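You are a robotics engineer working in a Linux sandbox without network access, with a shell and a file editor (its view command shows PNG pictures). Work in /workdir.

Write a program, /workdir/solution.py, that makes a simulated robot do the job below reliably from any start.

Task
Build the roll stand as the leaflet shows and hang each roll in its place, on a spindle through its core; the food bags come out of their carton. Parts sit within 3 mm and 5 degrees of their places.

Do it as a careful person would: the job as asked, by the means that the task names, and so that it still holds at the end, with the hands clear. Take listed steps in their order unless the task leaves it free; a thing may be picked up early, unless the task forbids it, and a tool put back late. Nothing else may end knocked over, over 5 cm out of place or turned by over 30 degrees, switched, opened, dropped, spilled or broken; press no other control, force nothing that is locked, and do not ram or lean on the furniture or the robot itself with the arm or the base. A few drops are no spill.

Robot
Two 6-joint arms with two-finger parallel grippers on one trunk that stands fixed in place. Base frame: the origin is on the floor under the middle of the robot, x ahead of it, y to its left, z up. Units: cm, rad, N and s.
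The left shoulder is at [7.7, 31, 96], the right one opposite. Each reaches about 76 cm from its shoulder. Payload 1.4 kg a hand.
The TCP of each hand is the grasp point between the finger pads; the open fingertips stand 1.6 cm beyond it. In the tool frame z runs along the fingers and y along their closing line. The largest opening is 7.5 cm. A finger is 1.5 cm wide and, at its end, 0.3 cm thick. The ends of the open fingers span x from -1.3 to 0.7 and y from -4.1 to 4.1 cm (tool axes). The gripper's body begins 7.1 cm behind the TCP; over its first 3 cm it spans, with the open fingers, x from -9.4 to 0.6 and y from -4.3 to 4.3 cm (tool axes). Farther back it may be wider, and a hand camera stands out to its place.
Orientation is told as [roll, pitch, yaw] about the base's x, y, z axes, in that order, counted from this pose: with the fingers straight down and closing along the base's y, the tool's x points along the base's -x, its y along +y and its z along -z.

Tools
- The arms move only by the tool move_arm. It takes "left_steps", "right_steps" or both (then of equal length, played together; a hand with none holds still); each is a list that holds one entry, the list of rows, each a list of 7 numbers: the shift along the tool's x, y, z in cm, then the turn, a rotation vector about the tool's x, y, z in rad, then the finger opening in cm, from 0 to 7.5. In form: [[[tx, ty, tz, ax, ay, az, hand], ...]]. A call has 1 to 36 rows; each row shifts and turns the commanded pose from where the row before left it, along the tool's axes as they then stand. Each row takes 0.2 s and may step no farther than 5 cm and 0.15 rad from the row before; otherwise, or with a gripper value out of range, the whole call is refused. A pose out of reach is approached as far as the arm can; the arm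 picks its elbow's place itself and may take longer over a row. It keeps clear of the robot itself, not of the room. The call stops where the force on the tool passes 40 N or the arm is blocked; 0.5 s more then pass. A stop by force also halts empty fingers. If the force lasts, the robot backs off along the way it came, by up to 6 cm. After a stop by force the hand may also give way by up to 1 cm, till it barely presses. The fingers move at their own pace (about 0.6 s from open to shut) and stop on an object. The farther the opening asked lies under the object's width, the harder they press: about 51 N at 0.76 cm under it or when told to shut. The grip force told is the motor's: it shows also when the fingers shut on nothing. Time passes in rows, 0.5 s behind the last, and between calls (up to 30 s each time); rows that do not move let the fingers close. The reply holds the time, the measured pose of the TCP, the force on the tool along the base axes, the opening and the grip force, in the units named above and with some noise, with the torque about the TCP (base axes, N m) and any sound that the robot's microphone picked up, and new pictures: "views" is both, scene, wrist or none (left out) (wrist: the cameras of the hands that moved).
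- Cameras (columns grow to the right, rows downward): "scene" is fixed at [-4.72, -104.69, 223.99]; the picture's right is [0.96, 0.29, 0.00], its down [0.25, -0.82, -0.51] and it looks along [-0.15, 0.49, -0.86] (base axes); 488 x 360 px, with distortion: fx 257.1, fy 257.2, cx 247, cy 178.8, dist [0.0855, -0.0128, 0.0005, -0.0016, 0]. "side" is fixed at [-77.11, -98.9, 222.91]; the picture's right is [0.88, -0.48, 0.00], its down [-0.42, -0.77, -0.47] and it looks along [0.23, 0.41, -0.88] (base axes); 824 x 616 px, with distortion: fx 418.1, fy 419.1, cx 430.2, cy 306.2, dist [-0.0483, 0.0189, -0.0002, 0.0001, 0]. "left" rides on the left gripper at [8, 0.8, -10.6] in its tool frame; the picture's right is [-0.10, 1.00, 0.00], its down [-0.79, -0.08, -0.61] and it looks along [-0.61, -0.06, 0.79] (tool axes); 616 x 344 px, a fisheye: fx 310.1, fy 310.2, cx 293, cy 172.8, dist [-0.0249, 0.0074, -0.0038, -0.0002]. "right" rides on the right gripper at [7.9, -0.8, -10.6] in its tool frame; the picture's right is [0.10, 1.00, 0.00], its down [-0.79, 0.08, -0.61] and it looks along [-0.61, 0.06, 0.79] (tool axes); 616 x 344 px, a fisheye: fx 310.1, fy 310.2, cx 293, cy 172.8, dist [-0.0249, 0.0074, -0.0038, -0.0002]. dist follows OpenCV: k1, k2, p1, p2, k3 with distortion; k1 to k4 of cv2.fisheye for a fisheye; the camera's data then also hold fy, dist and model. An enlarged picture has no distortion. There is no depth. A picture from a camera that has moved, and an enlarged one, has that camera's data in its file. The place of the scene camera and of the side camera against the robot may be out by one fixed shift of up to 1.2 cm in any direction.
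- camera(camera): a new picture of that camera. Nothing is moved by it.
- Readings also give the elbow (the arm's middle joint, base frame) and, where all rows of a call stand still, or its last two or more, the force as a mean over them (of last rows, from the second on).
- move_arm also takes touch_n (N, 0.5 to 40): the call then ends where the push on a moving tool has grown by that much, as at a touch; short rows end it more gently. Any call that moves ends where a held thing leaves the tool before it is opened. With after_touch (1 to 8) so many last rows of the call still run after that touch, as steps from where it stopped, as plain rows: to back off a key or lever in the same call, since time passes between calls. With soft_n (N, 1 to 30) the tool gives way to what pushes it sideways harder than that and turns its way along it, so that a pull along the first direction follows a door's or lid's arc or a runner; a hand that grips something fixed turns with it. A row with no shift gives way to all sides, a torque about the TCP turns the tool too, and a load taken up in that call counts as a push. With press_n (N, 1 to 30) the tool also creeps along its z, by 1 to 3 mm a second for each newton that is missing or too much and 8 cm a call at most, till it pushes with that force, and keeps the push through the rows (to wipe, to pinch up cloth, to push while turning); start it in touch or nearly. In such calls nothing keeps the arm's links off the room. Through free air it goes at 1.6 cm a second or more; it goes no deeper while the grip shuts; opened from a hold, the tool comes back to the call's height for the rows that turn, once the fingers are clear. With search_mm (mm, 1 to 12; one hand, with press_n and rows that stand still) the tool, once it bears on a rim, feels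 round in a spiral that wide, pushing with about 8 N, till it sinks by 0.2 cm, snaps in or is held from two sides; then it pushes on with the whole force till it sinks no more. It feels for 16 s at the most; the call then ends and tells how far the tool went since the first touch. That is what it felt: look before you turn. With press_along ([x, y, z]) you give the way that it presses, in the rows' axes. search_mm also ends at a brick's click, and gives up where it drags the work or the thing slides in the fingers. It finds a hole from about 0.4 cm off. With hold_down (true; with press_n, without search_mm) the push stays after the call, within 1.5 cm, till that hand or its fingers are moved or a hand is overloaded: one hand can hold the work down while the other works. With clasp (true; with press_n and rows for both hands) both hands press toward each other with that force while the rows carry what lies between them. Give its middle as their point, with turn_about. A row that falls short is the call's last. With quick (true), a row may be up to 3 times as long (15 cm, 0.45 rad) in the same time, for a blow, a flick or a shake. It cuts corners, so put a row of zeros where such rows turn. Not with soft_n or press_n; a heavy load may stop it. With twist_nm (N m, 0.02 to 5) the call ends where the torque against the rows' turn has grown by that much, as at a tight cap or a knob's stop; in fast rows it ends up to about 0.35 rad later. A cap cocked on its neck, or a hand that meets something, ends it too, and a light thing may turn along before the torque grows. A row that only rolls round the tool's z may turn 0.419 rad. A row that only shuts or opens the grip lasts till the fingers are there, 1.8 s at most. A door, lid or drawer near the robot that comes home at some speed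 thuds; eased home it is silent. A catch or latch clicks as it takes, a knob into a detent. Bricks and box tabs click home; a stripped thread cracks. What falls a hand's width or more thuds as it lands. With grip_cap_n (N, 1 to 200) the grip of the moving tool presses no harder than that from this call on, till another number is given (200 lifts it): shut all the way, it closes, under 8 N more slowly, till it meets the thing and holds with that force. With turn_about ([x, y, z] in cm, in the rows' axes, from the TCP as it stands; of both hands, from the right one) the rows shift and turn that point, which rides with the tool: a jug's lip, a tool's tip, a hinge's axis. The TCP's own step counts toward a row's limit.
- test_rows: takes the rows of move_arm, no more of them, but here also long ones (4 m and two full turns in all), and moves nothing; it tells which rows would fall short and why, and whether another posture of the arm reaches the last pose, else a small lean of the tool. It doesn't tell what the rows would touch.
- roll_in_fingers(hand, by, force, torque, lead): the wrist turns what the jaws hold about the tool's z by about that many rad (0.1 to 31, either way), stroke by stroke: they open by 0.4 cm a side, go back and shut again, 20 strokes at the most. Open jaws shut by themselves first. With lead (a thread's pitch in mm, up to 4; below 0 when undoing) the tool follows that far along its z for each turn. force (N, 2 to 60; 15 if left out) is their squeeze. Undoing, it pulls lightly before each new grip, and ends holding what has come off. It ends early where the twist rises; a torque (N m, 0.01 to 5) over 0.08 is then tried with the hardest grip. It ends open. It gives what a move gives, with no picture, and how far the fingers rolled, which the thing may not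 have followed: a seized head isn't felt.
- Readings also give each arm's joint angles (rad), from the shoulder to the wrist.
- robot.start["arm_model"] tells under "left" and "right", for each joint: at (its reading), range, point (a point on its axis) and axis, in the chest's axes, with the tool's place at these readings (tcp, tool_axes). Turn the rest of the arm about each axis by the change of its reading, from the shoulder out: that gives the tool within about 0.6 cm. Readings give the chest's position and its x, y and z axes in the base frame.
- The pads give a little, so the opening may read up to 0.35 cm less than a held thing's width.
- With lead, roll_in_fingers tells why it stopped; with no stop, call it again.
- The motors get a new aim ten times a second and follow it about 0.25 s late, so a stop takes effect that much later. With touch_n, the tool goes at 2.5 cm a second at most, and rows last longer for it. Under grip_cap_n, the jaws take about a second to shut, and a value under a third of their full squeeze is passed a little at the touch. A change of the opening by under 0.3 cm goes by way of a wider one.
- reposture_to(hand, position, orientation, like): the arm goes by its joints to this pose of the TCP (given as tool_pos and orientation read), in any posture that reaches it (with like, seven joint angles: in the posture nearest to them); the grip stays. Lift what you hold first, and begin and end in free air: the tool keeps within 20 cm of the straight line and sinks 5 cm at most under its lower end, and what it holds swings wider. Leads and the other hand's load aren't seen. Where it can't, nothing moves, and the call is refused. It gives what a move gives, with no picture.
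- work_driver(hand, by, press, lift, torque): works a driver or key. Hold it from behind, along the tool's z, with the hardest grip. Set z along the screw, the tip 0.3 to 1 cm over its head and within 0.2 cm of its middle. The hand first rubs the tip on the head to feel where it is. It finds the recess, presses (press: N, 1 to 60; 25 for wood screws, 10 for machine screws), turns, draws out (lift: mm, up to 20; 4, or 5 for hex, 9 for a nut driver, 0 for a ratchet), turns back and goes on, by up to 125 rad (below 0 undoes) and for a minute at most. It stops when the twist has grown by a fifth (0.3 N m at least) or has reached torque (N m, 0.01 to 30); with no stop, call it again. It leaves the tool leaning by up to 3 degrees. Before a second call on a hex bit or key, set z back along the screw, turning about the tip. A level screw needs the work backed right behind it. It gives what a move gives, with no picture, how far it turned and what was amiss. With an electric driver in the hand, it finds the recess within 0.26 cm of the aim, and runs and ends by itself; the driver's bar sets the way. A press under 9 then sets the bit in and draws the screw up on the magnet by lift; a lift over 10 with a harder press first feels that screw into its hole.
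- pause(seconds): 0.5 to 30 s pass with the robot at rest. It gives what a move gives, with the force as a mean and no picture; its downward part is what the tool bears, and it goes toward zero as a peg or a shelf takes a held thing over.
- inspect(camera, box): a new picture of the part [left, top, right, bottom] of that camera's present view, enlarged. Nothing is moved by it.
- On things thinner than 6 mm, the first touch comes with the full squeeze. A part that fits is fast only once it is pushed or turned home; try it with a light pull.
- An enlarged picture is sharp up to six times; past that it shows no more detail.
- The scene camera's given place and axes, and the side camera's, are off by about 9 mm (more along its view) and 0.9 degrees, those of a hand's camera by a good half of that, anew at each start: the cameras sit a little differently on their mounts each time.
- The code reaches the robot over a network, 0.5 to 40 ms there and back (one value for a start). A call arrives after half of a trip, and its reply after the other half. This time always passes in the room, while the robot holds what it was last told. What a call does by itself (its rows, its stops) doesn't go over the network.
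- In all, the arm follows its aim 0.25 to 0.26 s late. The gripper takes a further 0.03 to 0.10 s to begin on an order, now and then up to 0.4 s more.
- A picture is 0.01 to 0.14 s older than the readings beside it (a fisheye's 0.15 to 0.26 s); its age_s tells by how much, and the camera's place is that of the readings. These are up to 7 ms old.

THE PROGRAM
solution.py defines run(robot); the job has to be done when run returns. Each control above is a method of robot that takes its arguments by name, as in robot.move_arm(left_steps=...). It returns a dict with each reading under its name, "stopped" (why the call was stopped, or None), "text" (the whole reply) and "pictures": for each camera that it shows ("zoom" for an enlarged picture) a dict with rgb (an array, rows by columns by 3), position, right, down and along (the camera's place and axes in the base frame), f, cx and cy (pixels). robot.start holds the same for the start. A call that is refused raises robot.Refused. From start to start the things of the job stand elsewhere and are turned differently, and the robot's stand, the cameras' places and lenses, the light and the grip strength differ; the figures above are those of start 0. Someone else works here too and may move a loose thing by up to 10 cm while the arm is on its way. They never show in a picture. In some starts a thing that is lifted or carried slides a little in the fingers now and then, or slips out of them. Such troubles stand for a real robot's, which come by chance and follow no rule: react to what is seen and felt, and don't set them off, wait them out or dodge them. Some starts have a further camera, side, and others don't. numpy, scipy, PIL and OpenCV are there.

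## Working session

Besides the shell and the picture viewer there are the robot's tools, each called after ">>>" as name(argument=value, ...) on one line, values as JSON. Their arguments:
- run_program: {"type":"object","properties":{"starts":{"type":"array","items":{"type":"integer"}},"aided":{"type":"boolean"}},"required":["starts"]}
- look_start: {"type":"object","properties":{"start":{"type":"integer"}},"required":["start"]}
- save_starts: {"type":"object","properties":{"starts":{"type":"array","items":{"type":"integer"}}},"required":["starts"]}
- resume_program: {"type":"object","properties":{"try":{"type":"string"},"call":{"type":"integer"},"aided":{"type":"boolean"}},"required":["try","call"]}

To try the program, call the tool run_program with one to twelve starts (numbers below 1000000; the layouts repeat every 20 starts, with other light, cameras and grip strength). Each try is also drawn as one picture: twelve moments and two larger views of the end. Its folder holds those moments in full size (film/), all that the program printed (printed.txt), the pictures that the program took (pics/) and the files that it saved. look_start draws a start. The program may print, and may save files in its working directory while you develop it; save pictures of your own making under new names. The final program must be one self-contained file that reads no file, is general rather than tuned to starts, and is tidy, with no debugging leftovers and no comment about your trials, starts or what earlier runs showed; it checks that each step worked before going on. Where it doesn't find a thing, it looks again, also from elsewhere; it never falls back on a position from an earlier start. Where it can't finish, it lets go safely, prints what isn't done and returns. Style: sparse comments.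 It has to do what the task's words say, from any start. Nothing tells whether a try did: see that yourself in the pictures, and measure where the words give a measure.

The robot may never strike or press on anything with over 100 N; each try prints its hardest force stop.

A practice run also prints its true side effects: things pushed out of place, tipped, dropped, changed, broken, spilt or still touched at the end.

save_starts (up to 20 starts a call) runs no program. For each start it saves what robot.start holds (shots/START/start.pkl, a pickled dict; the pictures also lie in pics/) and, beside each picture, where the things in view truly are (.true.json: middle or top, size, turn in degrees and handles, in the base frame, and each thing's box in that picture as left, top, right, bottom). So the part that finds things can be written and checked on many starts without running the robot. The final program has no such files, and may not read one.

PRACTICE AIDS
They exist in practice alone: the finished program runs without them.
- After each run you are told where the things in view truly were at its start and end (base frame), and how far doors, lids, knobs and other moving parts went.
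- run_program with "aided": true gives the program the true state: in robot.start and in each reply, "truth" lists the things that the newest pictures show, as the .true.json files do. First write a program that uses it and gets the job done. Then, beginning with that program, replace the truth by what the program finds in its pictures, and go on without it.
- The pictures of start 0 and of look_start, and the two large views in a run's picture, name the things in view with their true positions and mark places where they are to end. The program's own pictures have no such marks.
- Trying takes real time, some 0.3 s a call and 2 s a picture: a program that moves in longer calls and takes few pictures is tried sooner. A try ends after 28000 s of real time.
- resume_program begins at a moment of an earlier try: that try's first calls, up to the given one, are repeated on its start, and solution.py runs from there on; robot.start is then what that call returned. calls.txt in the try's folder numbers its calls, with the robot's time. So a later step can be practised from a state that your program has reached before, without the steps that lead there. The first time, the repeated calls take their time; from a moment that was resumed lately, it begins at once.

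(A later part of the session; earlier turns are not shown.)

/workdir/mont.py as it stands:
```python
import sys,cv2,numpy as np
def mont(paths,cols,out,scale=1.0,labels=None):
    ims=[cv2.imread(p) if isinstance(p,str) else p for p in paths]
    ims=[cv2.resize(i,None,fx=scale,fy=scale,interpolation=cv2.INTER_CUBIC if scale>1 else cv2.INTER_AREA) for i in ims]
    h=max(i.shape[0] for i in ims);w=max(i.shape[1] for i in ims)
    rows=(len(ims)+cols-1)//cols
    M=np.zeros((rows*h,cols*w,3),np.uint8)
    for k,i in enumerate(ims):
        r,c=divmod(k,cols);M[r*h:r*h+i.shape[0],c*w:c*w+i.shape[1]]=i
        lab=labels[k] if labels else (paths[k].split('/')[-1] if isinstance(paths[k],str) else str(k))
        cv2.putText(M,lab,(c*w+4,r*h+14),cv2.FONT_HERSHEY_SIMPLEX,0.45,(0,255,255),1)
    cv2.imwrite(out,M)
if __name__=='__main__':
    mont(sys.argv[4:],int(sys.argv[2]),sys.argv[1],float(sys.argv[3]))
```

```bash
cd /workdir && cat src/h_job.py src/j_run.py
```

```text
# ---------------------------------------------------------------- the stand

class Slot:
    """A place in the stand, with the poses in the base's axes in which a part fills it, and the parts now in it."""

    def __init__(self, label, name, places):
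        self.label, self.name, self.places = label, name, places
        self.parts, self.redone = {}, 0


class Seat(Slot):
    """The part's ends, at the lever from its middle, meet the joint at the entry's height; it is clear at the depth."""

    def __init__(self, label, name, places, lever, entry, depth):
        super().__init__(label, name, places)
        self.lever, self.entry, self.depth = lever, entry, depth

    def tilted(self, first, second, x=0.0, first_y=0.0, second_y=0.0):
        """Poses beside the seated one, from the heights and sideways shifts of the part's -x end and +x end."""
        return (shift(x, (first_y + second_y) / 2, (first + second) / 2)
                @ turn(Z, (second_y - first_y) / (2 * self.lever)) @ turn(Y, (first - second) / (2 * self.lever)))

    def way_in(self):
        """One end feels its way in with a sideways sweep, then the other."""
        t = np.linspace(0, 1, 121)
        first = self.entry + np.interp(t, (0, 0.15, 0.5, 0.7), (0.45, -0.4, -0.55, -0.7))
        second = self.entry + np.interp(t, (0, 0.15, 0.5, 0.7, 1), (1.5, 0.65, 0.5, -0.4, -0.6))
        early, late = (np.interp(t, (a, a + 0.05, a + 0.15, a + 0.35), (0, 1, 1, 0)) for a in (0.13, 0.65))
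        sweep = 0.4 * np.sin(2 * np.pi * t / 0.15)
        if self.name == "panel":
            x = np.interp(t, (0.4, 0.55, 1), (0.45, -0.15, 0))
        else:
            x = 0.35 * (early + 0.5 * late) * np.sin(2 * np.pi * t / 0.1)
        return self.tilted(first, second, x, early * sweep, (early + late) * sweep)


ACROSS = turn(Z, [np.pi / 2, -np.pi / 2])
IN_PLACE = spread(0.35, 0.15, 0.25, 0.4, 0.8, 0.7)


def misfit(part, place):
    """How far a part of the stand is from its place, along itself or at its ends across; 1 is what is allowed."""
    ends = apply(inv(place) @ part.place, [(-GROOVE_Y, 0, 0), (GROOVE_Y, 0, 0)])
    lengthwise, across = {"panel": (0.35, 0.4), "rail": (0.35, 0.4), "spindle": (0.23, 0.55)}.get(part.name, (0.23, 0.8))
    return max(abs(ends[:, 0].mean()) / lengthwise, abs(ends[:, 1:]).max() / across)


class Builder(Worker):
    """Puts the stand together."""

    def __init__(self, robot):
        super().__init__(robot)
        self.grooves = [Seat(f"{side} panel", "panel", shift(0, [y], FLOOR), 14, 1.0, 1.0)
                        for side, y in (("right", -GROOVE_Y), ("left", GROOVE_Y))]
        self.notches = [Seat(f"{end} rail", "rail", shift(x, 0, FLOOR + z - NOTCH) @ ACROSS, GROOVE_Y, NOTCH, 3.4)
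                        for end, x, z in zip(("rear", "front"), (RAIL_X, -RAIL_X), RAIL_SEATS[::-1])]
        self.slots, self.base = self.grooves + self.notches, None

    def slot_of(self, part):
        return next((slot for slot in self.slots if part in slot.parts), None)

    def vacate(self, slot):
        if slot:
            for part in slot.parts:
                part.doubt = unsure(part)
            slot.parts = {}

    def forget(self, part):
        self.vacate(self.slot_of(part))
        super().forget(part)

    def take(self, hand, part, grasp):
        super().take(hand, part, grasp)
        self.vacate(self.slot_of(part))

    def audit(self, slot, hands):
        """Looks whether a slot's parts sit in their places. If they do not, the slot is to be filled anew."""
        doubts, eyes, shown = {**dict.fromkeys(slot.parts, IN_PLACE), self.base: NUDGED}, [], False
        for hand in hands + hands[:1] + [None]:
            if self.recheck(hands, doubts):
                shown, worst = True, max(misfit(*item) for item in slot.parts.items())
                if worst < 1 + 0.25 * slot.redone:
                    for part, place in slot.parts.items():
                        part.place = place @ shift(offset(place, part.place)[0] * (part.shape is not RAIL))
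                        part.doubt = None
                    return
            if hand:
                eyes.append(hand.camera.pose)
                ends = sorted(ends_of(next(iter(slot.parts))), key=lambda end: np.linalg.norm(end[0] - hand.shoulder()))
                self.watch(hand, ends[:1], span=(20, 30), steep=0.7, unlike=eyes)
        slot.redone += 1
        for part in list(slot.parts) * (not shown):
            self.forget(part)
        self.vacate(slot)
        raise Trouble(f"the {slot.label} does not sit in its place")

    def align(self, hand, place, within, doubts):
        """Holds the part at this pose in the base's axes, as both cameras see it."""
        part = hand.held
        for _ in range(3):
            self.settle(hand, self.carrying(hand, self.base.pose @ place), within, 14)
            if not self.recheck([hand, self.other(hand)], doubts):
                raise Trouble(f"the {part.name} does not show over its place")
            if apart(part.pose, self.base.pose @ place, 14) < 2 * within:
                return

    def insert(self, hand, seat):
        part, observer, way = hand.held, self.other(hand), seat.way_in()
        place = seat.places[self.ease(hand, part, self.base.pose @ seat.places, inv(part.place)).argmax()]
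        self.go(hand, self.carrying(hand, self.base.pose @ raised(place, seat.depth + 3)))
        x, z = grid((10.5, 12, 13.5), (-1, 1, 3))
        mouth = np.c_[x, 0 * x, z + seat.entry]
        self.watch(observer, [apply(self.base.pose @ place, mouth * (side, 1, 1) + (0, y, 0))
                              for side in (-1, 1) for y in (-0.6, 0.6)], span=(22, 36), steep=0.35,
                   avoid=hand.ghost(self.carrying(hand, self.base.pose @ place)))
        doubts = {part: unsure(part), self.base: NUDGED}
        for aside in (0, 0.1, -0.1, 0.25, -0.25):
            aim = place @ shift(y=aside)
            self.align(hand, raised(aim @ way[0], seat.depth - seat.entry + 1.5), 0.5, doubts)
            self.align(hand, raised(aim @ way[0], seat.depth - seat.entry), 0.2, {part: 0.25 * doubts[part], self.base: 4 * SEEN})
            if self.enter(hand, seat, aim, doubts):
                self.let_go(hand, self.base)
                part.place, seat.parts = place, {part: place}
                return self.audit(seat, [observer, hand])
            self.slide(hand, raised(hand.pose, seat.depth + 1))
        raise Trouble(f"the {seat.label} does not go in")

    def enter(self, hand, seat, place, doubts):
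        """Works the held part into its seat, and tells whether it is home."""
        part, hands = hand.held, [hand, self.other(hand)]

        def height():
            self.recheck(hands, doubts)
            miss = offset(self.base.pose @ place, part.pose)
            return miss[2] + seat.lever * abs(miss[4]) if np.hypot(*miss[:2]) < 0.7 else np.inf

        self.slide(hand, *self.carrying(hand, self.base.pose @ place @ seat.way_in()), pace=0.22, free=False)
        if height() > seat.entry - 0.15:
            return False
        for push in (0.5, 1.2):
            t = np.linspace(0, 1, 25)
            z = np.interp(t, (0, 0.7), (seat.entry - 0.6, -push))
            way = seat.tilted(z, z, 0, *[0.15 * np.sin(4 * np.pi * t)] * 2)
            self.slide(hand, *self.carrying(hand, self.base.pose @ place @ way), pace=0.3, free=False)
            if height() < 0.35:
                return True
        return False

    def fill(self, seat, relay=None):
        """Fills a seat. If no hand gets a part there, the relay seat is filled and the other hand takes it from there."""
        parts = [part for part in self.named(seat.name) if self.slot_of(part) in (None, relay)]
        ways = [(*NO_WAY, None)]
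        for part in [part for part in parts if part.holder in self.hands] or sorted(parts, key=lambda p: bool(self.slot_of(p))):
            ways.append((*self.plan(part, usual_grips(part), [self.base.pose @ seat.places], self.hands), part))
            if ways[-1][0] > 1.2:
                break
        merit, steps, part = best_of(ways)
        if relay and not relay.parts and merit < 0.5:
            return self.fill(relay)
        if steps is None:
            raise Trouble(f"no hand can bring the {seat.label} to its place")
        self.insert(self.fetch(part, steps), seat)


# ---------------------------------------------------------------- the whole job

class Job(Hanger):
    """Does one step after another, and picks up the thread after a setback."""

    def survey(self):
        self.find_board()
        self.place_trunk()
        self.missing = laid_out(self.board)
        self.base, self.carton = self.missing[:2]
        self.missing.append(Part("white", ROLLS["white"], IN_CARTON, self.carton))
        self.missing[-1].doubt = SEEN
        self.retrieve()

    def guesses(self, part):
        """Places in the board's axes at which a missing part may well be."""
        places = [inv(self.board.pose) @ part.pose]
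        if part.shape is SPINDLE:
            for roll in [roll for name in ROLLS for roll in self.named(name) if not self.slot_of(roll)]:
                if np.linalg.norm(roll.pose[:3, 3] - part.pose[:3, 3]) < 20:
                    places += list(inv(self.board.pose) @ unspun(roll.pose) @ shift(np.arange(-15, 16, 3), 0, -CORE_PLAY))
        slides = (0, -3, 3, -6, 6) if part.shape in (PANEL, RAIL, SPINDLE) else (0,)
        return places + [place @ shift(x) for x in slides for place in rests(part)]

    def nest(self, part):
        """Notes what a part that has been found lies in, and which way round the base is to be built on."""
        if self.packed(part):
            self.stow(part)
        if part is self.base and len(self.family(part)) == 1 and not -0.75 * np.pi < heading(part.pose) <= 0.25 * np.pi:
            part.place = part.place @ turn(Z, np.pi)
        for roll in [roll for name in ROLLS for roll in self.named(name) if part.shape is SPINDLE]:
            ends = apply(inv(roll.pose) @ part.pose, [(-ROLL_HALF, 0, 0), (ROLL_HALF, 0, 0)])
            if np.linalg.norm(ends[:, 1:], axis=1).max() < CORE_R and abs(ends[:, 0]).min() < 1.3 * ROLL_HALF:
                self.rest(part, roll)

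    def retrieve(self):
        """Looks for all that is missing. What is not found stays missing."""
        for part in list(self.missing):
            if part in self.missing and self.find(part, self.guesses(part)):
                self.nest(part)

    def step(self):
        """Does the next thing that is to be done; tells whether there was one."""
        if self.base not in self.things:
            raise Trouble("the base is missing")
        slot = next((slot for slot in self.slots if not slot.parts), None)
        if slot in self.berths:
            self.load(slot)
        elif slot in self.notches:
            self.fill(slot)
        elif slot and any(later.parts for later in self.notches):
            raise Trouble(f"the {slot.label} is out of place under the rails")
        elif slot:
            self.fill(slot, self.grooves[1] if slot is self.grooves[0] else None)
        elif self.carton.home is not None and (abs(offset(self.carton.home, self.carton.place)) > (2.5, 2.5, 9, 9, 9, 0.3)).any():
            self.move_carton(self.carton.home)
        else:
            for slot in self.slots[::-1]:
                self.audit(slot, self.hands)
            return False
        return True

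    def recover(self, setbacks):
        """Finds out how things stand. After every second setback in a row, rolls and spindles are taken up afresh."""
        for hand in self.hands:
            self.relax(hand)
            if hand.held and self.packed(hand.held):
                roll = hand.held
                self.let_go(hand, self.carton)
                self.stow(roll)
            elif self.gaps(hand, hand.q[None], parts=self.still())[0] < 1.0 and hand.reaches(raised(hand.pose, 4)) > 0:
                self.slide(hand, raised(hand.pose, 4), touch_n=30)
        for hand, part in [(hand, hand.held) for hand in self.hands if hand.held]:
            seen = self.seek(self.other(hand), part)
            for thing in self.contents(part):
                if seen and not self.seek(self.other(hand), thing):
                    self.forget(thing)
            if not seen or part is self.carton or (setbacks % 2 == 0 and isinstance(part.shape, Rod)):
                self.put_back(hand)
            if not seen:
                self.forget(part)
        if self.base in self.things and not self.seek(min(self.hands, key=lambda hand: bool(hand.held)), self.base):
            self.forget(self.base)
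        self.retrieve()

    def work(self):
        setbacks = 0
        for _ in range(45):
            try:
                if self.base is None:
                    self.survey()
                elif setbacks:
                    self.recover(setbacks)
                if not self.step():
                    return True
                setbacks = 0
            except (Trouble, self.robot.Refused) as trouble:
                print(f"Setback: {trouble}.")
                setbacks += 1
                if setbacks > 7:
                    break
        return False

    def withdraw(self):
        """Sets down what is still held, and takes the hands clear of the work."""
        for hand in self.hands * 3:
            try:
                if hand.held:
                    self.put_back(hand)
                self.park(hand)
            except (Trouble, self.robot.Refused) as trouble:
                print(f"Setback: {trouble}.")


def run(robot):
    job = Job(robot)
    done = job.work()
    job.withdraw()
    undone = [slot.label for slot in job.slots if not slot.parts] or ["putting the carton back and the last check"]
    print("The stand is built and the rolls hang." if done else f"Not done: {', '.join(undone)}.")
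```

```bash
cd /workdir && cat src/i_rolls.py
```

```text
# ---------------------------------------------------------------- the rolls

SPINS = np.linspace(-1, 1, 21)
IN_CARTON = shift(-5.7, 0, 2.25)
HALF_OUT, DRAWN = shift(-11.6, 0, 2.25), shift(CARTON.low[0] - ROLL_HALF - 1.0, 0, 2.45)
SPINDLE_GRIPS = grips((-12.3, -6.1), (0.4, 1.15), LEANS[3:], (-0.6, -0.3, 0, 0.3, 0.6), best=(-12.3, 0.6), weights=(0.08, 1.5))
END_GRIP = grips(-12.3, 0.4, 0.7)[0][0]
IN_CORE = spread(0.6, 0.12, 0.06, 0, 0.1, 0.5)


class Berth(Slot):
    """Where a roll hangs on its spindle."""

    def __init__(self, name, x, seat):
        super().__init__(f"{name} roll", name, shift(x, 0, FLOOR + seat + SPINDLE_R - CORE_PLAY) @ ACROSS)
        self.depth = panel_top(x + 1) - seat

    def spun(self):
        """The hanging roll's poses, turned about its axis."""
        return (self.places[:, None] @ turn(X, SPINS)).reshape(-1, 4, 4)


def draw_grips(place, xs):
    """Grips on a roll at this place in the carton that keep the fingers off the carton's mouth."""
    grasps, cost = grips(xs, 0.4, LEANS, best=(xs[-1], 0.45))
    keep = clearance(apply(place @ grasps, finger_skin(4.0)), [Part("carton", CARTON, shift())]) > 1.1
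    return grasps[keep], cost[keep]


class Hanger(Builder):
    """Threads the rolls on their spindles and hangs them."""

    def __init__(self, robot):
        super().__init__(robot)
        self.berths = [Berth(*item) for item in zip(ROLLS, SPINDLE_X[::-1], SPINDLE_SEATS[::-1])]
        self.slots, self.carton = self.slots + self.berths, None

    def vacate(self, slot):
        if slot in self.berths and slot.parts:
            roll, spindle = slot.parts
            spindle.put(spindle.pose, roll)
        super().vacate(slot)

    def rest(self, spindle, roll):
        """Lets the spindle lie on the bottom of the core. Returns how far it is off the roll's middle."""
        x = (inv(roll.pose) @ spindle.pose)[0, 3]
        spindle.put(unspun(roll.pose) @ shift(x, 0, -CORE_PLAY), roll)
        return x

    def forward(self, rod):
        """Turns a held rod's axes so that its x points away from the hand's camera and its z toward the hand."""
        tool = inv(rod.place)
        self.reframe(rod, rod.pose @ turn(X, np.arctan2(tool[1, 2], -tool[2, 2])) @ turn(Z, np.pi * (tool[0, 0] > 0)))

    def show(self, hand, near):
        """Goes to a pose near this one at which each camera sees the other hand's load well."""
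        other = self.other(hand)
        poses = along(RANDOM.uniform(-13, 13, (900, 3))) @ near
        q, room = hand.solve(poses)
        merit = -0.02 * apart(near, poses)
        for viewer, viewer_at, holder, holder_at in ((hand, poses, other, other.pose), (other, other.pose, hand, poses)):
            p = apply(inv(viewer_at @ viewer.camera.place) @ holder_at @ holder.held.place, holder.held.shape.skin[::5])
            free = in_sight(viewer.camera.pose, p.reshape(-1, 3), self.limbs(viewer)).reshape(p.shape[:2])
            merit += np.log((viewer.lens.shows(p, 10) * free * np.minimum(1, 20 / np.linalg.norm(p, axis=2))).mean(1) + 0.03)
        order = np.argsort(-merit + 99 * (room < 0.05))[:80]
        self.go(hand, poses[order[np.argmax(self.gaps(hand, q[order]) > 3)]])

    def line_up(self, roll, grasp, start):
        """Holds the roll where the left hand, with this grip, can run a spindle into it from this far off.

        Returns the spindle's axes in the roll's, and how near to the middle the hands let it get.
        """
        axes, xs = turn(Z, np.pi) @ turn(X, np.linspace(-1.75, 1.75, 11)), np.arange(0, -8.5, -0.1)
        tools = (roll.pose @ axes[:, None] @ shift(xs) @ grasp).reshape(-1, 4, 4)
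        fingers = finger_skin(4 * SPINDLE_R)
        free = clearance(apply(tools, fingers), [roll], far=1.0) > 0.2
        free &= clearance(apply(tools, np.vstack([fingers, PALM.skin])), self.right.body, far=2.5) > 2.1
        free = free.reshape(len(axes), -1)
        axes, stops = axes[free.any(1)], xs[free[free.any(1)].argmax(1)]
        axes, stops = np.tile(axes, (3, 1, 1)), np.maximum(np.r_[stops, stops - 0.4, stops - 2], xs[-1])
        ways = axes[:, None] @ shift(np.linspace(-start - 2, stops, 4).T) @ grasp
        holds = np.tile(inv(roll.place), (len(ways), 1, 1, 1))
        found = len(ways) and self.meeting((self.right, holds), (self.left, ways), 0.8 * stops)
        if not found:
            raise Trouble(f"the hands find no place to thread the {roll.name} roll")
        pose, way = found
        if self.left.held:
            self.go(self.left, pose @ ways[way, 0])
        self.go(self.right, self.carrying(self.right, pose))
        return axes[way], stops[way]

    def run_in(self, roll, spindle, axis, stop):
        """Pushes the held spindle along the core up to the stop, and leaves it there."""
        hand = self.left
        end, rested = raised(roll.pose @ axis @ shift(stop), -0.2), self.right.pose
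        while apart(spindle.pose, end, 0) > 1.5:
            share = min(1.0, 9.0 / apart(spindle.pose, end, 0))
            target = self.carrying(hand, nudge(end, (1 - share) * offset(end, spindle.pose) * np.eye(6)[0]))
            self.slide(hand, target, pace=0.9, free=False)
            if apart(hand.pose, target, 10) > 1.8 or apart(self.right.pose, rested, 10) > 1.4:
                self.slide(hand, self.carrying(hand, roll.pose @ axis @ shift(-27)), pace=1.0, free=False)
                raise Trouble(f"the spindle does not run into the {roll.name} roll")
        self.slide(hand, self.carrying(hand, end), pace=0.4, free=False)
        self.let_go(hand, roll)
        spindle.doubt = IN_CORE
        return self.rest(spindle, roll)

    def thread(self, roll, spindle):
        left, start = self.left, ROLL_HALF + SPINDLE_HALF + 3.0
        self.forward(roll)
        self.forward(spindle)
        axis, stop = self.line_up(roll, inv(spindle.place), start)
        for _ in range(3):
            self.show(left, self.carrying(left, roll.pose @ axis @ shift(8 - start)))
            fit = self.recheck(self.hands, {roll: unsure(roll), spindle: unsure(spindle)})
            if not fit or fit.support([spindle])[0] > 45:
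                break
        if not fit:
            raise Trouble(f"the {roll.name} roll or its spindle has shifted in the fingers")
        self.go(left, self.carrying(left, roll.pose @ axis @ shift(-start)))
        for _ in range(3):
            self.settle(left, self.carrying(left, roll.pose @ axis @ shift(-start)), 0.25, 22)
            if not self.recheck(self.hands, {roll: roll.doubt + 0.1 * unsure(roll)}):
                raise Trouble(f"the {roll.name} roll has shifted in the fingers")
            if np.hypot(*apply(inv(roll.pose) @ spindle.pose, [SPINDLE_HALF, 0, 0])[1:]) < 0.35:
                break
        return self.run_in(roll, spindle, axis, stop)

    def centre(self, roll, spindle):
        """Takes the spindle by the end that stands out, with a slimmer grip, and pushes it on."""
        axis, stop = self.line_up(roll, END_GRIP, abs(self.rest(spindle, roll)) + 3)
        x = self.rest(spindle, roll)
        spindle.put(along(-CORE_PLAY * Z) @ roll.pose @ shift(x) @ axis, roll)
        self.take(self.left, spindle, END_GRIP)
        return self.run_in(roll, spindle, axis, stop)

    def hang(self, hand, berth):
        roll, observer = hand.held, self.other(hand)
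        spindle, = self.contents(roll)
        ease = self.ease(hand, roll, self.base.pose @ berth.spun(), inv(roll.place))
        side, spin = divmod(np.argmax(2 * ease - 0.5 * np.tile(abs(SPINS), 2)), len(SPINS))
        place, clear = berth.places[side], 2 * CORE_PLAY + berth.depth
        self.reframe(roll, roll.pose @ turn(X, -SPINS[spin]))

        def at(x, z):
            return self.carrying(hand, self.base.pose @ place @ shift(x, 0, z))

        self.go(hand, at(0, clear + 2.5))
        x, y, z = grid((6, 10, 12, 13), (-1, 1), (1, 4))
        self.watch(observer, [apply(self.base.pose @ place, np.c_[x, y, z])], span=(18, 28), steep=0.6, avoid=hand.ghost(at(0, 0)))
        self.rest(spindle, roll)
        doubts = {roll: unsure(roll), spindle: IN_CORE, self.base: NUDGED}
        self.align(hand, raised(place, clear + 1.2), 0.4, doubts)
        for _ in range(5):
            off = self.rest(spindle, roll)
            x = np.clip(-off, -0.45, 0.45)
            if offset(self.base.pose @ place, roll.pose)[2] > clear:
                self.settle(hand, at(x, clear + 0.6), 0.15, way=-0.5 * Z)
            else:
                self.settle(hand, at(x, 2 * CORE_PLAY + 0.4), 0.1, 3, way=-0.4 * Z)
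            self.slide(hand, at(x, CORE_PLAY), pace=0.5, free=False)
            off += offset(self.base.pose @ place, roll.pose)[0]
            spindle.put(self.base.pose @ place @ shift(off, 0, CORE_PLAY), self.base)
            shown = self.recheck([hand, observer], {roll: 0.3 * unsure(roll), spindle: IN_PLACE, self.base: 4 * SEEN})
            ends = apply(inv(self.base.pose @ place) @ spindle.pose, [(-GROOVE_Y, 0, 0), (GROOVE_Y, 0, 0)]) - (0, 0, CORE_PLAY)
            seated = shown and np.abs(ends[:, 1:]).max() < 0.55
            if seated and abs(ends[:, 0].mean()) < 0.14:
                break
            self.rest(spindle, roll)
            self.slide(hand, raised(hand.pose, CORE_PLAY + 0.5 if seated else clear + 0.5), pace=0.6, free=False)
            if not seated:
                self.align(hand, raised(place, clear + 1.2), 0.3, doubts)
        else:
            self.slide(hand, raised(hand.pose, clear + 1))
            raise Trouble(f"the spindle of the {berth.label} does not settle in its slots")
        self.settle(hand, at(0, 0.4), 0.08, 2, way=-0.4 * Z)
        self.slide(hand, at(0, 0.05), pace=0.3, free=False)
        self.let_go(hand, self.base)
        roll.place = place @ shift(offset(place, roll.place)[0])
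        berth.parts = {roll: place, spindle: raised(place, CORE_PLAY)}
        self.audit(berth, [observer, hand])

    def packed(self, part):
        """Whether a part lies in the carton."""
        return (self.carton in self.things and part.name == "white"
                and clearance(apply(part.pose, part.shape.skin)[None], [self.carton])[0] < -0.4)

    def stow(self, roll):
        roll.holder, roll.place = self.carton, shift(apply(inv(self.carton.pose), roll.pose[:3, 3])[0], *IN_CARTON[1:3, 3])

    def strokes(self, roll, goals):
        """The merit and the grip of each stroke that draws the roll out: by its end at first, then near its middle."""
        if self.way_out(self.carton.pose[None])[0] < 0.4:
            return [NO_WAY]
        here, half_out, drawn = (self.carton.pose @ place[None] for place in (roll.place, HALF_OUT, DRAWN))
        if roll.place[0, 3] < HALF_OUT[0, 3] + 0.6:
            return [self.choose(self.right, roll, draw_grips(roll.place, (-5, -4, -3)), [here, drawn, *goals])]
        return [self.choose(self.right, roll, draw_grips(roll.place, (-9, -8.5)), [here, half_out]),
                self.choose(self.right, roll, draw_grips(HALF_OUT, (-5, -4, -3)), [half_out, drawn, *goals])]

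    def obstacles(self, part):
        return [other for other in self.around(part) if other.name not in ("board", "table")]

    def way_out(self, poses):
        """With the carton at each of these poses, how far the roll stays from other things as it comes out."""
        skin = apply(np.array([DRAWN, raised(DRAWN, 4)]), ROLLS["white"].skin).reshape(-1, 3)
        return clearance(apply(poses, skin), self.obstacles(self.carton), far=1.5)

    def carton_place(self, roll, goals):
        """A free place near by at which the roll can be drawn out."""
        carton = self.carton
        x, y, yaw = RANDOM.uniform((-6, -42, -0.8), (9, -24, 2.0), (4000, 3)).T
        here, places = carton.place, flat_pose(x, y, 0, yaw)
        places = places[clearance(apply(self.board.pose @ places, carton.shape.skin), self.obstacles(carton), far=1.0) > 0.9]
        places = places[self.way_out(self.board.pose @ places) > 0.8]
        ease = self.ease(self.right, roll, (self.board.pose @ places @ DRAWN)[:, None], draw_grips(HALF_OUT, [-4])[0][::3]).max(1)
        ways = [NO_WAY]
        for place in places[np.argsort(apart(here, places, 10) - 60 * ease)][:60:3]:
            carton.place = place
            merit = min(merit for merit, _ in self.strokes(roll, goals))
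            carton.place = here
            ways.append((min(merit, self.carton_grip(place)[0]) - 0.02 * apart(here, place, 10), place))
        return best_of(ways)[1]

    def carton_grip(self, place):
        stages = [self.carton.pose[None], (self.board.pose @ place)[None]]
        return self.choose(self.right, self.carton, usual_grips(self.carton), stages)

    def move_carton(self, place):
        merit, grasp = NO_WAY if place is None else self.carton_grip(place)
        if np.isinf(merit):
            raise Trouble("the carton cannot be moved")
        self.take(self.right, self.carton, grasp)
        self.lift(self.right)
        self.put_down(self.right, place[None])

    def unpack(self, roll, goals):
        """Draws the roll out of its carton, which is first set where there is room for that."""
        hand, carton = self.right, self.carton
        if min(merit for merit, _ in self.strokes(roll, goals)) < 0.5:
            self.move_carton(self.carton_place(roll, goals))
        for _ in range(3):
            (merit, grasp), *more = self.strokes(roll, goals)
            if np.isinf(merit):
                break
            self.take(hand, roll, grasp)
            start, end = hand.pose, carton.pose @ (raised(HALF_OUT, 0.15) @ shift(-0.2) if more else DRAWN)
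            self.watch(self.left, ends_of(carton), span=(26, 45), avoid=hand.ghost(self.carrying(hand, end)))
            self.slide(hand, raised(start, 0.15), self.carrying(hand, end), pace=0.8)
            if not self.recheck(self.hands, {carton: FOUND}) or apart(roll.pose, end, 5) > 1.5:
                self.slide(hand, raised(start, 0.15), pace=0.8)
                self.let_go(hand, carton)
                self.forget(carton)
                raise Trouble("the food bags do not come out of their carton")
            if not more:
                return self.lift(hand)
            self.let_go(hand, carton)
            self.stow(roll)
        raise Trouble("the food bags cannot be reached in their carton")

    def load(self, berth):
        """Brings a roll and a spindle together and hangs them."""
        if not self.named(berth.name):
            raise Trouble(f"the {berth.label} is missing")
        (roll,), goals = self.named(berth.name), [self.base.pose @ berth.spun()]
        if self.right.held is roll and not self.serves(self.right, goals):
            self.put_back(self.right)
        if roll.holder is self.carton:
            self.unpack(roll, goals)
        errands = [(roll, self.plan(roll, usual_grips(roll), goals, [self.right])[1])]
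        if not self.contents(roll):
            free = [spindle for spindle in self.named("spindle") if spindle.holder in self.hands] or [
                spindle for spindle in self.named("spindle") if spindle.holder in (self.board, self.base) and not self.slot_of(spindle)]
            if not free:
                raise Trouble("a spindle is missing")
            _, steps, spindle = best_of([(*self.plan(spindle, SPINDLE_GRIPS, [], [self.left]), spindle) for spindle in free])
            errands.append((spindle, steps))
        for part, steps in sorted(errands, key=lambda errand: -len(errand[1] or ())):
            self.fetch(part, steps)
        if not self.contents(roll):
            self.thread(roll, self.left.held)
        spindle, = self.contents(roll)
        self.forward(roll)
        if self.rest(spindle, roll) > 0.9:
            self.centre(roll, spindle)
        self.hang(self.right, berth)
```

```bash
cd /workdir && cat z_dev.py z_run.py t_job.py dry.sh build.sh lg.py ed.py
```

```text
# ================================================================ development only
import pickle, time, traceback, os
np.set_printoptions(precision=2, suppress=True, linewidth=200)
import warnings; warnings.filterwarnings('ignore')
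_T0 = time.time(); _LOG = open("log.txt", "w"); _N = dict(call=0, look=0, t=0.0); _TRUTH = {}
def log(*a):
    print(f"c{_N['call']}", *a, file=_LOG, flush=True)
def _v(v, n=2): return ','.join(f"{round(float(x), n) + 0:g}" for x in v)
def _fmt(T):
    return f"({_v(T[:3, 3], 1)}|{_v(np.degrees(Rotation.from_matrix(T[:3, :3]).as_euler('xyz')), 0)})"
def _d(d):
    return f"({_v(d[:3])}|{_v(np.degrees(d[3:]), 1)})"
class _Robot:
    def __init__(self, robot): self._r = robot; self.start = robot.start; self.Refused = robot.Refused
    def __getattr__(self, name):
        def f(**kw):
            r = getattr(self._r, name)(**kw); _N['call'] += 1; _N['t'] = r.get('t', _N['t'])
            if 'truth' in r:
                tr = r['truth']; _TRUTH['now'] = tr['things'] if isinstance(tr, dict) else tr
            for k, p in r.get('pictures', {}).items(): _N['pic_' + k] = p
            odd = [l for l in r['text'].split('\n') if not l.startswith(('left_', 'right_', 't:', 'chest', 'left joints', 'right joints')) and l.strip()]
            if name == 'move_arm' and (r['stopped'] or (odd and not r.get('pictures'))): log('   reply', r['stopped'], odd)
            return r
        return f
def _overlay(view, parts, wanted):
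    m = outline(view, parts, wanted); im = cv2.resize((255 * np.clip(view.rgb[..., ::-1] / 255, 0, 1) ** 0.7).astype(np.uint8), None, fx=1.5, fy=1.5, interpolation=cv2.INTER_CUBIC)
    if len(m['uv']):
        pl, me = edges_near(view, m, 4, 3); hit = ((np.abs(pl) < 1.3) & (me > 0.06)).any(1)
        for uv, h in zip(m['uv'], hit):
            cv2.circle(im, tuple(((uv + .5) * 24 - 8).astype(int)), 13, (0, 255, 0) if h else (0, 0, 255), -1, cv2.LINE_AA, 4)
    return im
class _Pick(pickle.Pickler):
    def persistent_id(self, o):
        if isinstance(o, _Robot): return 'robot'
        if isinstance(o, Shape):
            for k, v in _SHAPES.items():
                if v is o: return k
        if isinstance(o, type) and o.__name__ in globals() and globals()[o.__name__] is o and o.__module__ == Part.__module__: return 'class:' + o.__name__
    def reducer_override(self, o):
        if isinstance(o, View): return _blank, (View,), {k: (v.astype(np.uint8) if k == 'rgb' else v) for k, v in {**o.__dict__, 'rgb': o.rgb.clip(0, 255).round()}.items() if k not in ('colours', 'akin')}
        return NotImplemented
_blank = object.__new__
_SHAPES = {**{k: v for k, v in globals().items() if isinstance(v, Shape)}, **{'roll:' + k: v for k, v in ROLLS.items()}, **{f'finger:{k}': v for k, v in FINGERS.items()}}
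def dump(name, o):
    with open(name + '.pkl', 'wb') as f: _Pick(f).dump(o)
_fit_init = Fit.__init__
def _fit(self, views, parts, wanted, doubts, *a, **k):
    t = time.time(); _N['look'] += 1; n = _N['look']
    if KEEP: dump(f"fit{n:03d}", dict(views=views, parts=parts, wanted=wanted, doubts=doubts))
    _fit_init(self, views, parts, wanted, doubts, *a, **k)
    log(f" fit{n} {time.time() - t:.1f}s", *[f"{c}:{s:.2f}" for c, s in (self.support(wanted, v) for v in views)])
    for m, o in zip(self.movers, self.origins):
        ps = [p for p in wanted if p.rides(m)] if isinstance(m, Part) else []
        sup = ' '.join(f"{c}:{s:.2f}" for c, s in (self.support(ps), self.support(ps, across=True))) if ps else ''
        minor = isinstance(m, Part) and m.doubt is not None and np.allclose(doubts[m], loosened(m, m.doubt))
        log(f"    {'~' if minor else '*'}{m.name} {_d(offset(o, m.place))} sd {_d(np.sqrt(np.diag(self.doubt(m))))} {sup}")
    cv2.imwrite(f"fit{n:03d}.jpg", np.vstack([cv2.resize(i, (924, i.shape[0] * 924 // i.shape[1])) for i in (_overlay(v, parts, wanted) for v in views)]), [cv2.IMWRITE_JPEG_QUALITY, 85])
Fit.__init__ = _fit
KEEP = True
def _trace(cls, *names):
    for name in names:
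        def wrap_(f, name=name):
            def g(self, *a, **k):
                def show(x): return x.name if hasattr(x, 'name') else _fmt(x) if isinstance(x, np.ndarray) and x.shape == (4, 4) else f"{x:.2f}" if isinstance(x, float) else x if isinstance(x, (str, int, bool)) else '.'
                log(name, *map(show, a), {kk: show(v) for kk, v in k.items()} or '')
                try: r = f(self, *a, **k)
                except Trouble as e:
                    log('  !!', name, e); raise
                if name in ('settle', 'slide', 'go'):
                    h = a[0]; tg = [x for x in a[1:] if isinstance(x, np.ndarray)][-1]
                    log('    ->', r or '', 'off', _d(offset(tg, h.pose) @ block_diag(tg[:3, :3].T, tg[:3, :3].T)), 'F', _v(h.force, 0), 'w', h.width)
                elif name == 'jaws': log('    -> w', a[0].width)
                elif isinstance(r, (float, bool, str)): log('    ->', r)
                return r
            return g
        if hasattr(cls, name): setattr(cls, name, wrap_(getattr(cls, name)))
_trace(Job,'go','park','calibrate','find_board','watch','slide','settle','jaws','find','scan','try_place','take','let_go','insert','align','fill','recheck',
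       'lift','put_down','show','line_up','run_in','thread','centre','hang','unpack','move_carton','load','recover','inspect_all','confirm','enter','set_aside')
_KEY=dict(base='stand base',panel='panel',rail='rail',spindle='spindle',carton='carton',silver='silver',brown='brown',blue='blue',white='white')
def _true_board(T):
    pan=sorted([t['centre'] for t in T if 'panel' in t['name']],key=lambda c:-c[1]);br=[t['centre'] for t in T if 'brown' in t['name']]
    if len(pan)<2 or not br: return None
    d=np.array(pan[0])-br[0];yaw=np.arctan2(-d[0],d[1])
    return flat_pose(*(np.array(pan[0][:2])-42.5*np.array([-np.sin(yaw),np.cos(yaw)])),BOARD_Z,yaw)
def _truth(self,parts):
    B=_TRUTH.get('board')
    if B is None or 'now' not in _TRUTH: return
    for p in parts:
        mid=apply(inv(self.board.pose)@p.pose,(p.shape.low+p.shape.high)/2)
        c=[(apply(inv(B),t['centre']),t) for t in _TRUTH['now'] if _KEY.get(p.name,'?') in t['name']]
        if c:
            v,t=min(c,key=lambda a:np.linalg.norm(a[0]-mid))
            dy=(np.degrees(heading(inv(self.board.pose)@p.pose))-t['yaw']+np.degrees(heading(B))+45)%90-45
            log(f"    =TRUE {p.name} ({_v(v,1)}) tilt {t['tilt']} err ({_v(mid-v,1)}|{dy:.1f})")
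_look=Job.look
def _l2(self,hands,loose=(),views=None):
    r=_look(self,hands,loose,views);_truth(self,list(dict(loose)));return r
Job.look=_l2
_lg=Job.let_go
def _l(self,hand,holder):
    part=hand.held
    log('RELEASE',part.name,_d(offset(np.eye(4),inv(holder.pose)@part.pose)),'F',_v(hand.force,0));_lg(self,hand,holder)
Job.let_go=_l
KEEP=False
class _Un(pickle.Unpickler):
    def persistent_load(s,k): return None if k=='robot' else globals()[k[6:]] if k.startswith('class:') else _SHAPES.get(k)
RESUME=None
#RESUME#
def run(robot):
    r=_Robot(robot);fails=[]
    if RESUME:
        d=_Un(open(RESUME,'rb')).load();c=d['cell'];c.robot=r;c.recent=[];_TRUTH.update(d['truth']);_N.update(d['n'])
    else:
        if 'truth' in robot.start:
            tr=robot.start['truth'];_TRUTH['board']=_true_board(tr['things'] if isinstance(tr,dict) else tr)
        c=Job(r)
    try:
        if not RESUME:
            c.survey()
            for t in c.things[8:]: log(t.name,_fmt(t.place))
        while len(fails)<2:
            keep,c.recent=c.recent,[];dump(f"step{_N['call']:03d}",dict(cell=c,truth=_TRUTH,n=_N));c.recent=keep;log('STEP',f"t={_N['t']:.0f}")
            try:
                if not c.step(): break
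            except Trouble as e:
                fails.append(e);log(traceback.format_exc());print(_N['call'],e)
    except Exception as e: log(traceback.format_exc());print(repr(e))
    c.recent=[];dump('cell',dict(cell=c))
    print(''.join('x' if s.part else '-' for s in c.seats+c.berths),_N['call'],_N['t'],round(time.time()-_T0))
"""dry run: ideal robot, no vision"""
from t_reach import *
import traceback
class Dry(Job):
    quiet=True
    def send(s,hand,poses,**k):
        hand.command=poses[-1];s.rows+=len(poses);s.calls+=1
        hand.reading=poses[-1];hand.q=hand.chain.solve(hand.reading)[0]
        hand.width=max(hand.opening,s.gw.get(hand,0)) if hand.opening>0 or hand.held else s.want
        if hand.held: hand.width=hand.girth
        for f,side in zip(hand.fingers,(-1,1)): f.place=shift(y=side*hand.width/2)
        hand.place=hand.pose_at(hand.q);hand.arm=hand.arm_at(hand.q);hand.drag*=0
    def follow(s,hand,path,pace,free=True,**k):
        r=hand.rows(path,pace);r[-1]=hand.chain.pose(path[-1]);s.send(hand,r)
    def take(s,hand,part,grasp):
        s.want=float(girth(part,grasp));s.o.append(f"{hand.name[0].upper()}:{part.name[:2]}{gs2(grasp)}");super().take(hand,part,grasp)
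    def recheck(s,*a):
        s.looks+=1
        class F:
            def support(s,*a,**k): return 99,1.
        return F()
    def shoot(s,*a): return None
    def look(s,*a,**k): s.looks+=1
    def enter(s,hand,seat,place,doubts):
        s.slide(hand,s.carrying(hand,s.base.pose@place));return True
    def run_in(s,*a):
        r=super().run_in(*a);s.o.append(f'off{r:.1f}');return r
    def put_down(s,h,p): s.o.append(f"put{p[0,:2,3].round()},{np.degrees(heading(p[0])):.0f}");super().put_down(h,p)
if __name__=='__main__':
  for n in map(int,sys.argv[1:]) if sys.argv[1:] else range(20):
    c=cell(n,Dry);c.o=[];c.gw={};c.rows=c.calls=c.looks=0;c.carton=c.named('carton')[0];
    for x in c.things[8:]: x.doubt=SEEN
    t=time.time()
    try:
        for _ in range(14):
            if not c.step(): break
    except Exception as e: c.o.append('\n   !! '+repr(e)+' '+' '.join(f.name+':'+str(f.lineno) for f in traceback.extract_tb(e.__traceback__)[1:]))
    print(n,' '.join(c.o),f'| rows {c.rows} calls {c.calls} looks {c.looks} {time.time()-t:.0f}s',flush=True)
#!/bin/bash
a=("$@"); [ $# = 0 ] && a=($(seq 0 19)); n=$(( (${#a[@]}+1)/2 ))
(OMP_NUM_THREADS=1 python3 t_job.py ${a[@]:0:$n} > v/o1.txt 2>&1 & OMP_NUM_THREADS=1 python3 t_job.py ${a[@]:$n} > v/o2.txt 2>&1; wait); cat v/o1.txt v/o2.txt | sed 's/-0.0/0/g; s/l0\./l./g; s/ off0.0//g; s/ off0 / /g'
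#!/bin/bash
# build.sh [dev-suffix]  -> solution.py
cd /workdir; cat src/[a-y]_*.py $@ > solution.py; python3 -c "import ast;ast.parse(open('solution.py').read())" && wc -l solution.py
"""lg.py run_glob level [from_call [to_call]]: level 0 = steps, 1 = +fits/moves summary, 2 = +main movers, 3 = all"""
import sys,glob,re
a=sys.argv;lv=int(a[2]);lo=int(a[3]) if len(a)>3 else 0;hi=int(a[4]) if len(a)>4 else 9999
for f in sorted(glob.glob(f'runs/{a[1]}/log.txt')):
    print('==',f);out=[];c=0;last=9;lw=""
    for l in open(f):
        l=l.rstrip();m=re.match(r'c(\d+) (.*)',l)
        if m: c=int(m[1]);t=m[2]
        else: t=l
        if not lo<=c<=hi: continue
        w=t.split()[0] if t.split() else ''
        k=3 if w.startswith('~') else 2 if w.startswith(('*','=TRUE')) or w in('settle','try_place','jaws') else 1 if re.match(r'fit\d',w) or w in('slide','go','watch','recheck','align','park','calibrate','close_on','let_go','scan') else None if w=='->' else 0
        if not m and (l.startswith('  ') or l.startswith('Trace')): k=3 if 'line' not in l or ', in g' in l else 0
        if k is None:
            if last<=lv and out and not (lw=='settle'): out[-1]+=' '+t.strip()
            continue
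        last,lw=k,w
        if k<=lv: out.append(f'{c} {t.strip()}'[:230])
    print('\n'.join(out))
def sub(f,a,b,n=1):
    p='/workdir/src/'+f;s=open(p).read();assert s.count(a)>=1,(f,a[:60]);assert n!=1 or s.count(a)==1,(f,a[:60],s.count(a));open(p,'w').write(s.replace(a,b))
def between(f,a,b,new):
    p='/workdir/src/'+f;s=open(p).read();i=s.index(a);j=s.index(b,i) if b else len(s);open(p,'w').write(s[:i]+new+s[j:])
```

```bash
cd /workdir && cat t_reach.py dev.py && ./build.sh && ./dry.sh 8 17 18 19
```

```text
from dev import *
import sys
def cell(s,cls=None):
    r=R();r.start=pickle.load(open(f'shots/{s}/start.pkl','rb'));c=(cls or Worker)(r);L=layout(s)
    c.board.place=flat_pose(*L['org'],BOARD_Z,L['yaw']);c.things=racked(c.board)
    by=L['byaw'];by=by-np.pi if by>np.pi/4 else by
    c.base=Part('base',BASE,None);c.base.put(flat_pose(*L['base'],BOARD_Z,by),c.board);c.things.append(c.base)
    carton=laid_out(c.board)[1];c.things.append(carton)
    for t in L['T']:
        n=t['name'];y=np.radians(t['yaw'])
        for k in ROLLS:
            if n.startswith(k) and not c.named(k):
                p=Part(k,ROLLS[k],None);p.put(flat_pose(*t['centre'],y),c.board);c.things.append(p)
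                if k=='white' and np.linalg.norm(p.place[:2,3]-(-5.4,-40.7))<1.5: p.holder,p.place=carton,shift(-5.7,0,2.25)
        if 'spindle' in n and t['centre'][2]<75: c.named('spindle')[2].put(flat_pose(*t['centre'],y),c.board)
    if not c.named('white'): c.things.append(Part('white',ROLLS['white'],shift(-5.7,0,2.25),carton))
    return c
def gs2(g): return f"({-g[0,3]*np.sign(g[0,0]):.0f} l{np.arcsin(-g[0,2]*np.sign(g[0,0])):.1f}{"H" if abs(g[2,1])>0.9 else ""})"
def gs(g): 
    return f"({g[0,3]:.1f},{g[1,3]:.1f},{g[2,3]:.1f} l{np.arcsin(-g[0,2]*np.sign(g[0,0])):.1f}{'F' if g[0,0]>0 else ''})"
if __name__=='__main__':
  for s in map(int,sys.argv[1:]) if sys.argv[1:] else range(20):
    c=cell(s,Builder);t=time.time();o=f"{s:2d} {c.base.pose[:2,3].round()} ";B=c.base.pose
    for seat,p in zip(c.grooves+c.notches[::-1],c.named('panel')+c.named('rail')):
        goal=[B@seat.places];m,g=c.choose(c.left,p,usual_grips(p),[p.pose[None]]+goal)
        o+=f" | {seat.label[:5]} {m:.1f}"
        if m<0.3:
            try:
                a,b,P=c.plan_hand_over(c.left,p,usual_grips(p),goal);o+=f" HO {gs(a)}{gs(b)} m{c.choose(c.right,p,(b[None],np.zeros(1)),goal)[0]:.1f} at {P[:3,3].round()}"
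            except Trouble as e: o+=' '+str(e)
        p.put(B@seat.places[0],c.base)
    print(o,f'{time.time()-t:.0f}s',flush=True)
"""offline helpers"""
import glob,pickle,json,time
for f in sorted(glob.glob('/workdir/src/[a-y]_*.py')): exec(compile(open(f).read(),f,'exec'))
from lay import layout
from mont import mont
np.set_printoptions(precision=2,suppress=True,linewidth=170)
def rpy(p,o):
    T=shift(*p);T[:3,:3]=Rotation.from_euler('xyz',o).as_matrix();return T@FINGERS_DOWN
class H:
    def __init__(s,pose,mount): s.place=pose;s.mount=mount
    @property
    def pose(s): return s.place
def hand_parts(h,w):
    return [Part('f',FINGERS[s],shift(0,s*w/2,0),h) for s in(-1,1)]+[Part('palm',PALM,np.eye(4),h)]
def truth_parts(s):
    L=layout(s);B=flat_pose(*L['org'],BOARD_Z,L['yaw'])
    P=[Part('board',BOARD,B),Part('rack',RACK,B),Part('leaflet',LEAFLET,B),Part('base',BASE,flat_pose(*L['base'],BOARD_Z,L['byaw']))]
    for t in L['T']:
        n=t['name'];c=t['centre'];y=np.radians(t['yaw'])
        if abs(wrap(y-L['yaw']))<0.012:y=L['yaw']
        if 'panel' in n:P.append(Part('panel',PANEL,flat_pose(c[0],c[1],75,y)))
        if 'rail' in n:P.append(Part('rail',RAIL,flat_pose(c[0],c[1],75.5,y)))
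        if 'spindle' in n:P.append(Part('spindle',SPINDLE,flat_pose(*c,y)))
        if 'carton' in n:P+= [Part('carton',CARTON,B@shift(0.3,-40.7,0)),Part('flap',FLAP,B@shift(0.3,-40.7,0))]
        for k in ROLLS:
            if n.startswith(k):P.append(Part(k,ROLLS[k],flat_pose(*c,y)))
    return P
def draw(view,parts,wanted=None,sc=2,gamma=0.7):
    m=outline(view,parts,wanted or parts);pl,me=edges_near(view,m,4,3)
    im=cv2.resize((255*(view.rgb[...,::-1]/255)**gamma).astype(np.uint8),None,fx=sc,fy=sc,interpolation=cv2.INTER_CUBIC)
    hit=((np.abs(pl)<1.3)&(me>0.06)).any(1)
    for uv,h,sd in zip(m['uv'],hit,m['sides']):
        cv2.circle(im,tuple(((uv+.5)*sc*16-8).astype(int)),14,((0,255,0) if sd[0]!=sd[1] else (255,200,0)) if h else (0,0,255),-1,cv2.LINE_AA,4)
    return im
PAL=np.array([(60,160,60),(60,200,240),(20,80,170),(240,140,40),(170,170,170),(0,0,0),(255,0,255)],np.float32)
def classes(view): return (view.colours@PAL[:6]).astype(np.uint8)
def bgr(view,g=0.7): return (255*(view.rgb[...,::-1]/255)**g).astype(np.uint8)
class R: pass
_SH={**{k:v for k,v in list(globals().items()) if isinstance(v,Shape)},**{'roll:'+k:v for k,v in ROLLS.items()},**{f'finger:{k}':v for k,v in FINGERS.items()}}
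class _Un(pickle.Unpickler):
    def persistent_load(s,k): return None if k=='robot' else globals()[k[6:]] if k.startswith('class:') else _SH.get(k)
def revive(v):
    rgb=v.rgb;cam,bl=v.camera,v.blockers;pic=dict(rgb=rgb,f=v.focal[0],fy=v.focal[1],cx=v.centre[0]+.5,cy=v.centre[1]+.5)
    if v.dist is not None: pic.update(dist=v.dist,model='fisheye')
    G=cv2.GaussianBlur;cv2.GaussianBlur=lambda a,*k:a
    try: v.__init__(pic,cam,np.ones(3,np.float32))
    finally: cv2.GaussianBlur=G
    v.blockers=bl
def load(p):
    d=_Un(open(p,'rb')).load()
    for v in d.get('views',[]): revive(v)
    return d
2357 solution.py
8 L:pa(-5 l.7) L:pa(1 l.3) L:ra(4 l.2) R:ra(1 l0H) L:ra(0 l.2) 
   !! Trouble('the right hand cannot get out of the way') step:52 fill:164 insert:112 go:187 make_room:203 park:216 | rows 468 calls 69 looks 14 10s
17 L:pa(-5 l.8) L:pa(1 l.4) L:ra(4 l.3) R:ra(1 l0H) L:ra(0 l.2) 
   !! Trouble('the right hand cannot get out of the way') step:52 fill:164 insert:112 go:187 make_room:203 park:216 | rows 421 calls 67 looks 14 7s
18 L:pa(-5 l.6) L:pa(1 l.3) L:ra(4 l.1) R:ra(-1 l-0.1H) L:ra(0 l.2) R:si(-1 l.4) L:sp(-12 l.6) R:br(-3 l.4) L:sp(-12 l.6) R:bl(-3 l.4) L:sp(-12 l.6) R:wh(-8 l.4) R:wh(-5 l.0) L:sp(-12 l.7) | rows 1950 calls 245 looks 56 20s
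19 L:pa(1 l.6) L:pa(1 l.3) L:ra(0 l.5) L:ra(0 l.2) R:sp(-2 l.3) L:sp(-12 l.6) R:si(-3 l.0) R:sp(-2 l.3) L:sp(-12 l.6) R:br(-3 l.2) 
   !! Trouble('no free way for the right hand') step:50 load:281 fetch:309 take:16 take:75 take:148 go:197 | rows 1027 calls 137 looks 26 17s
```

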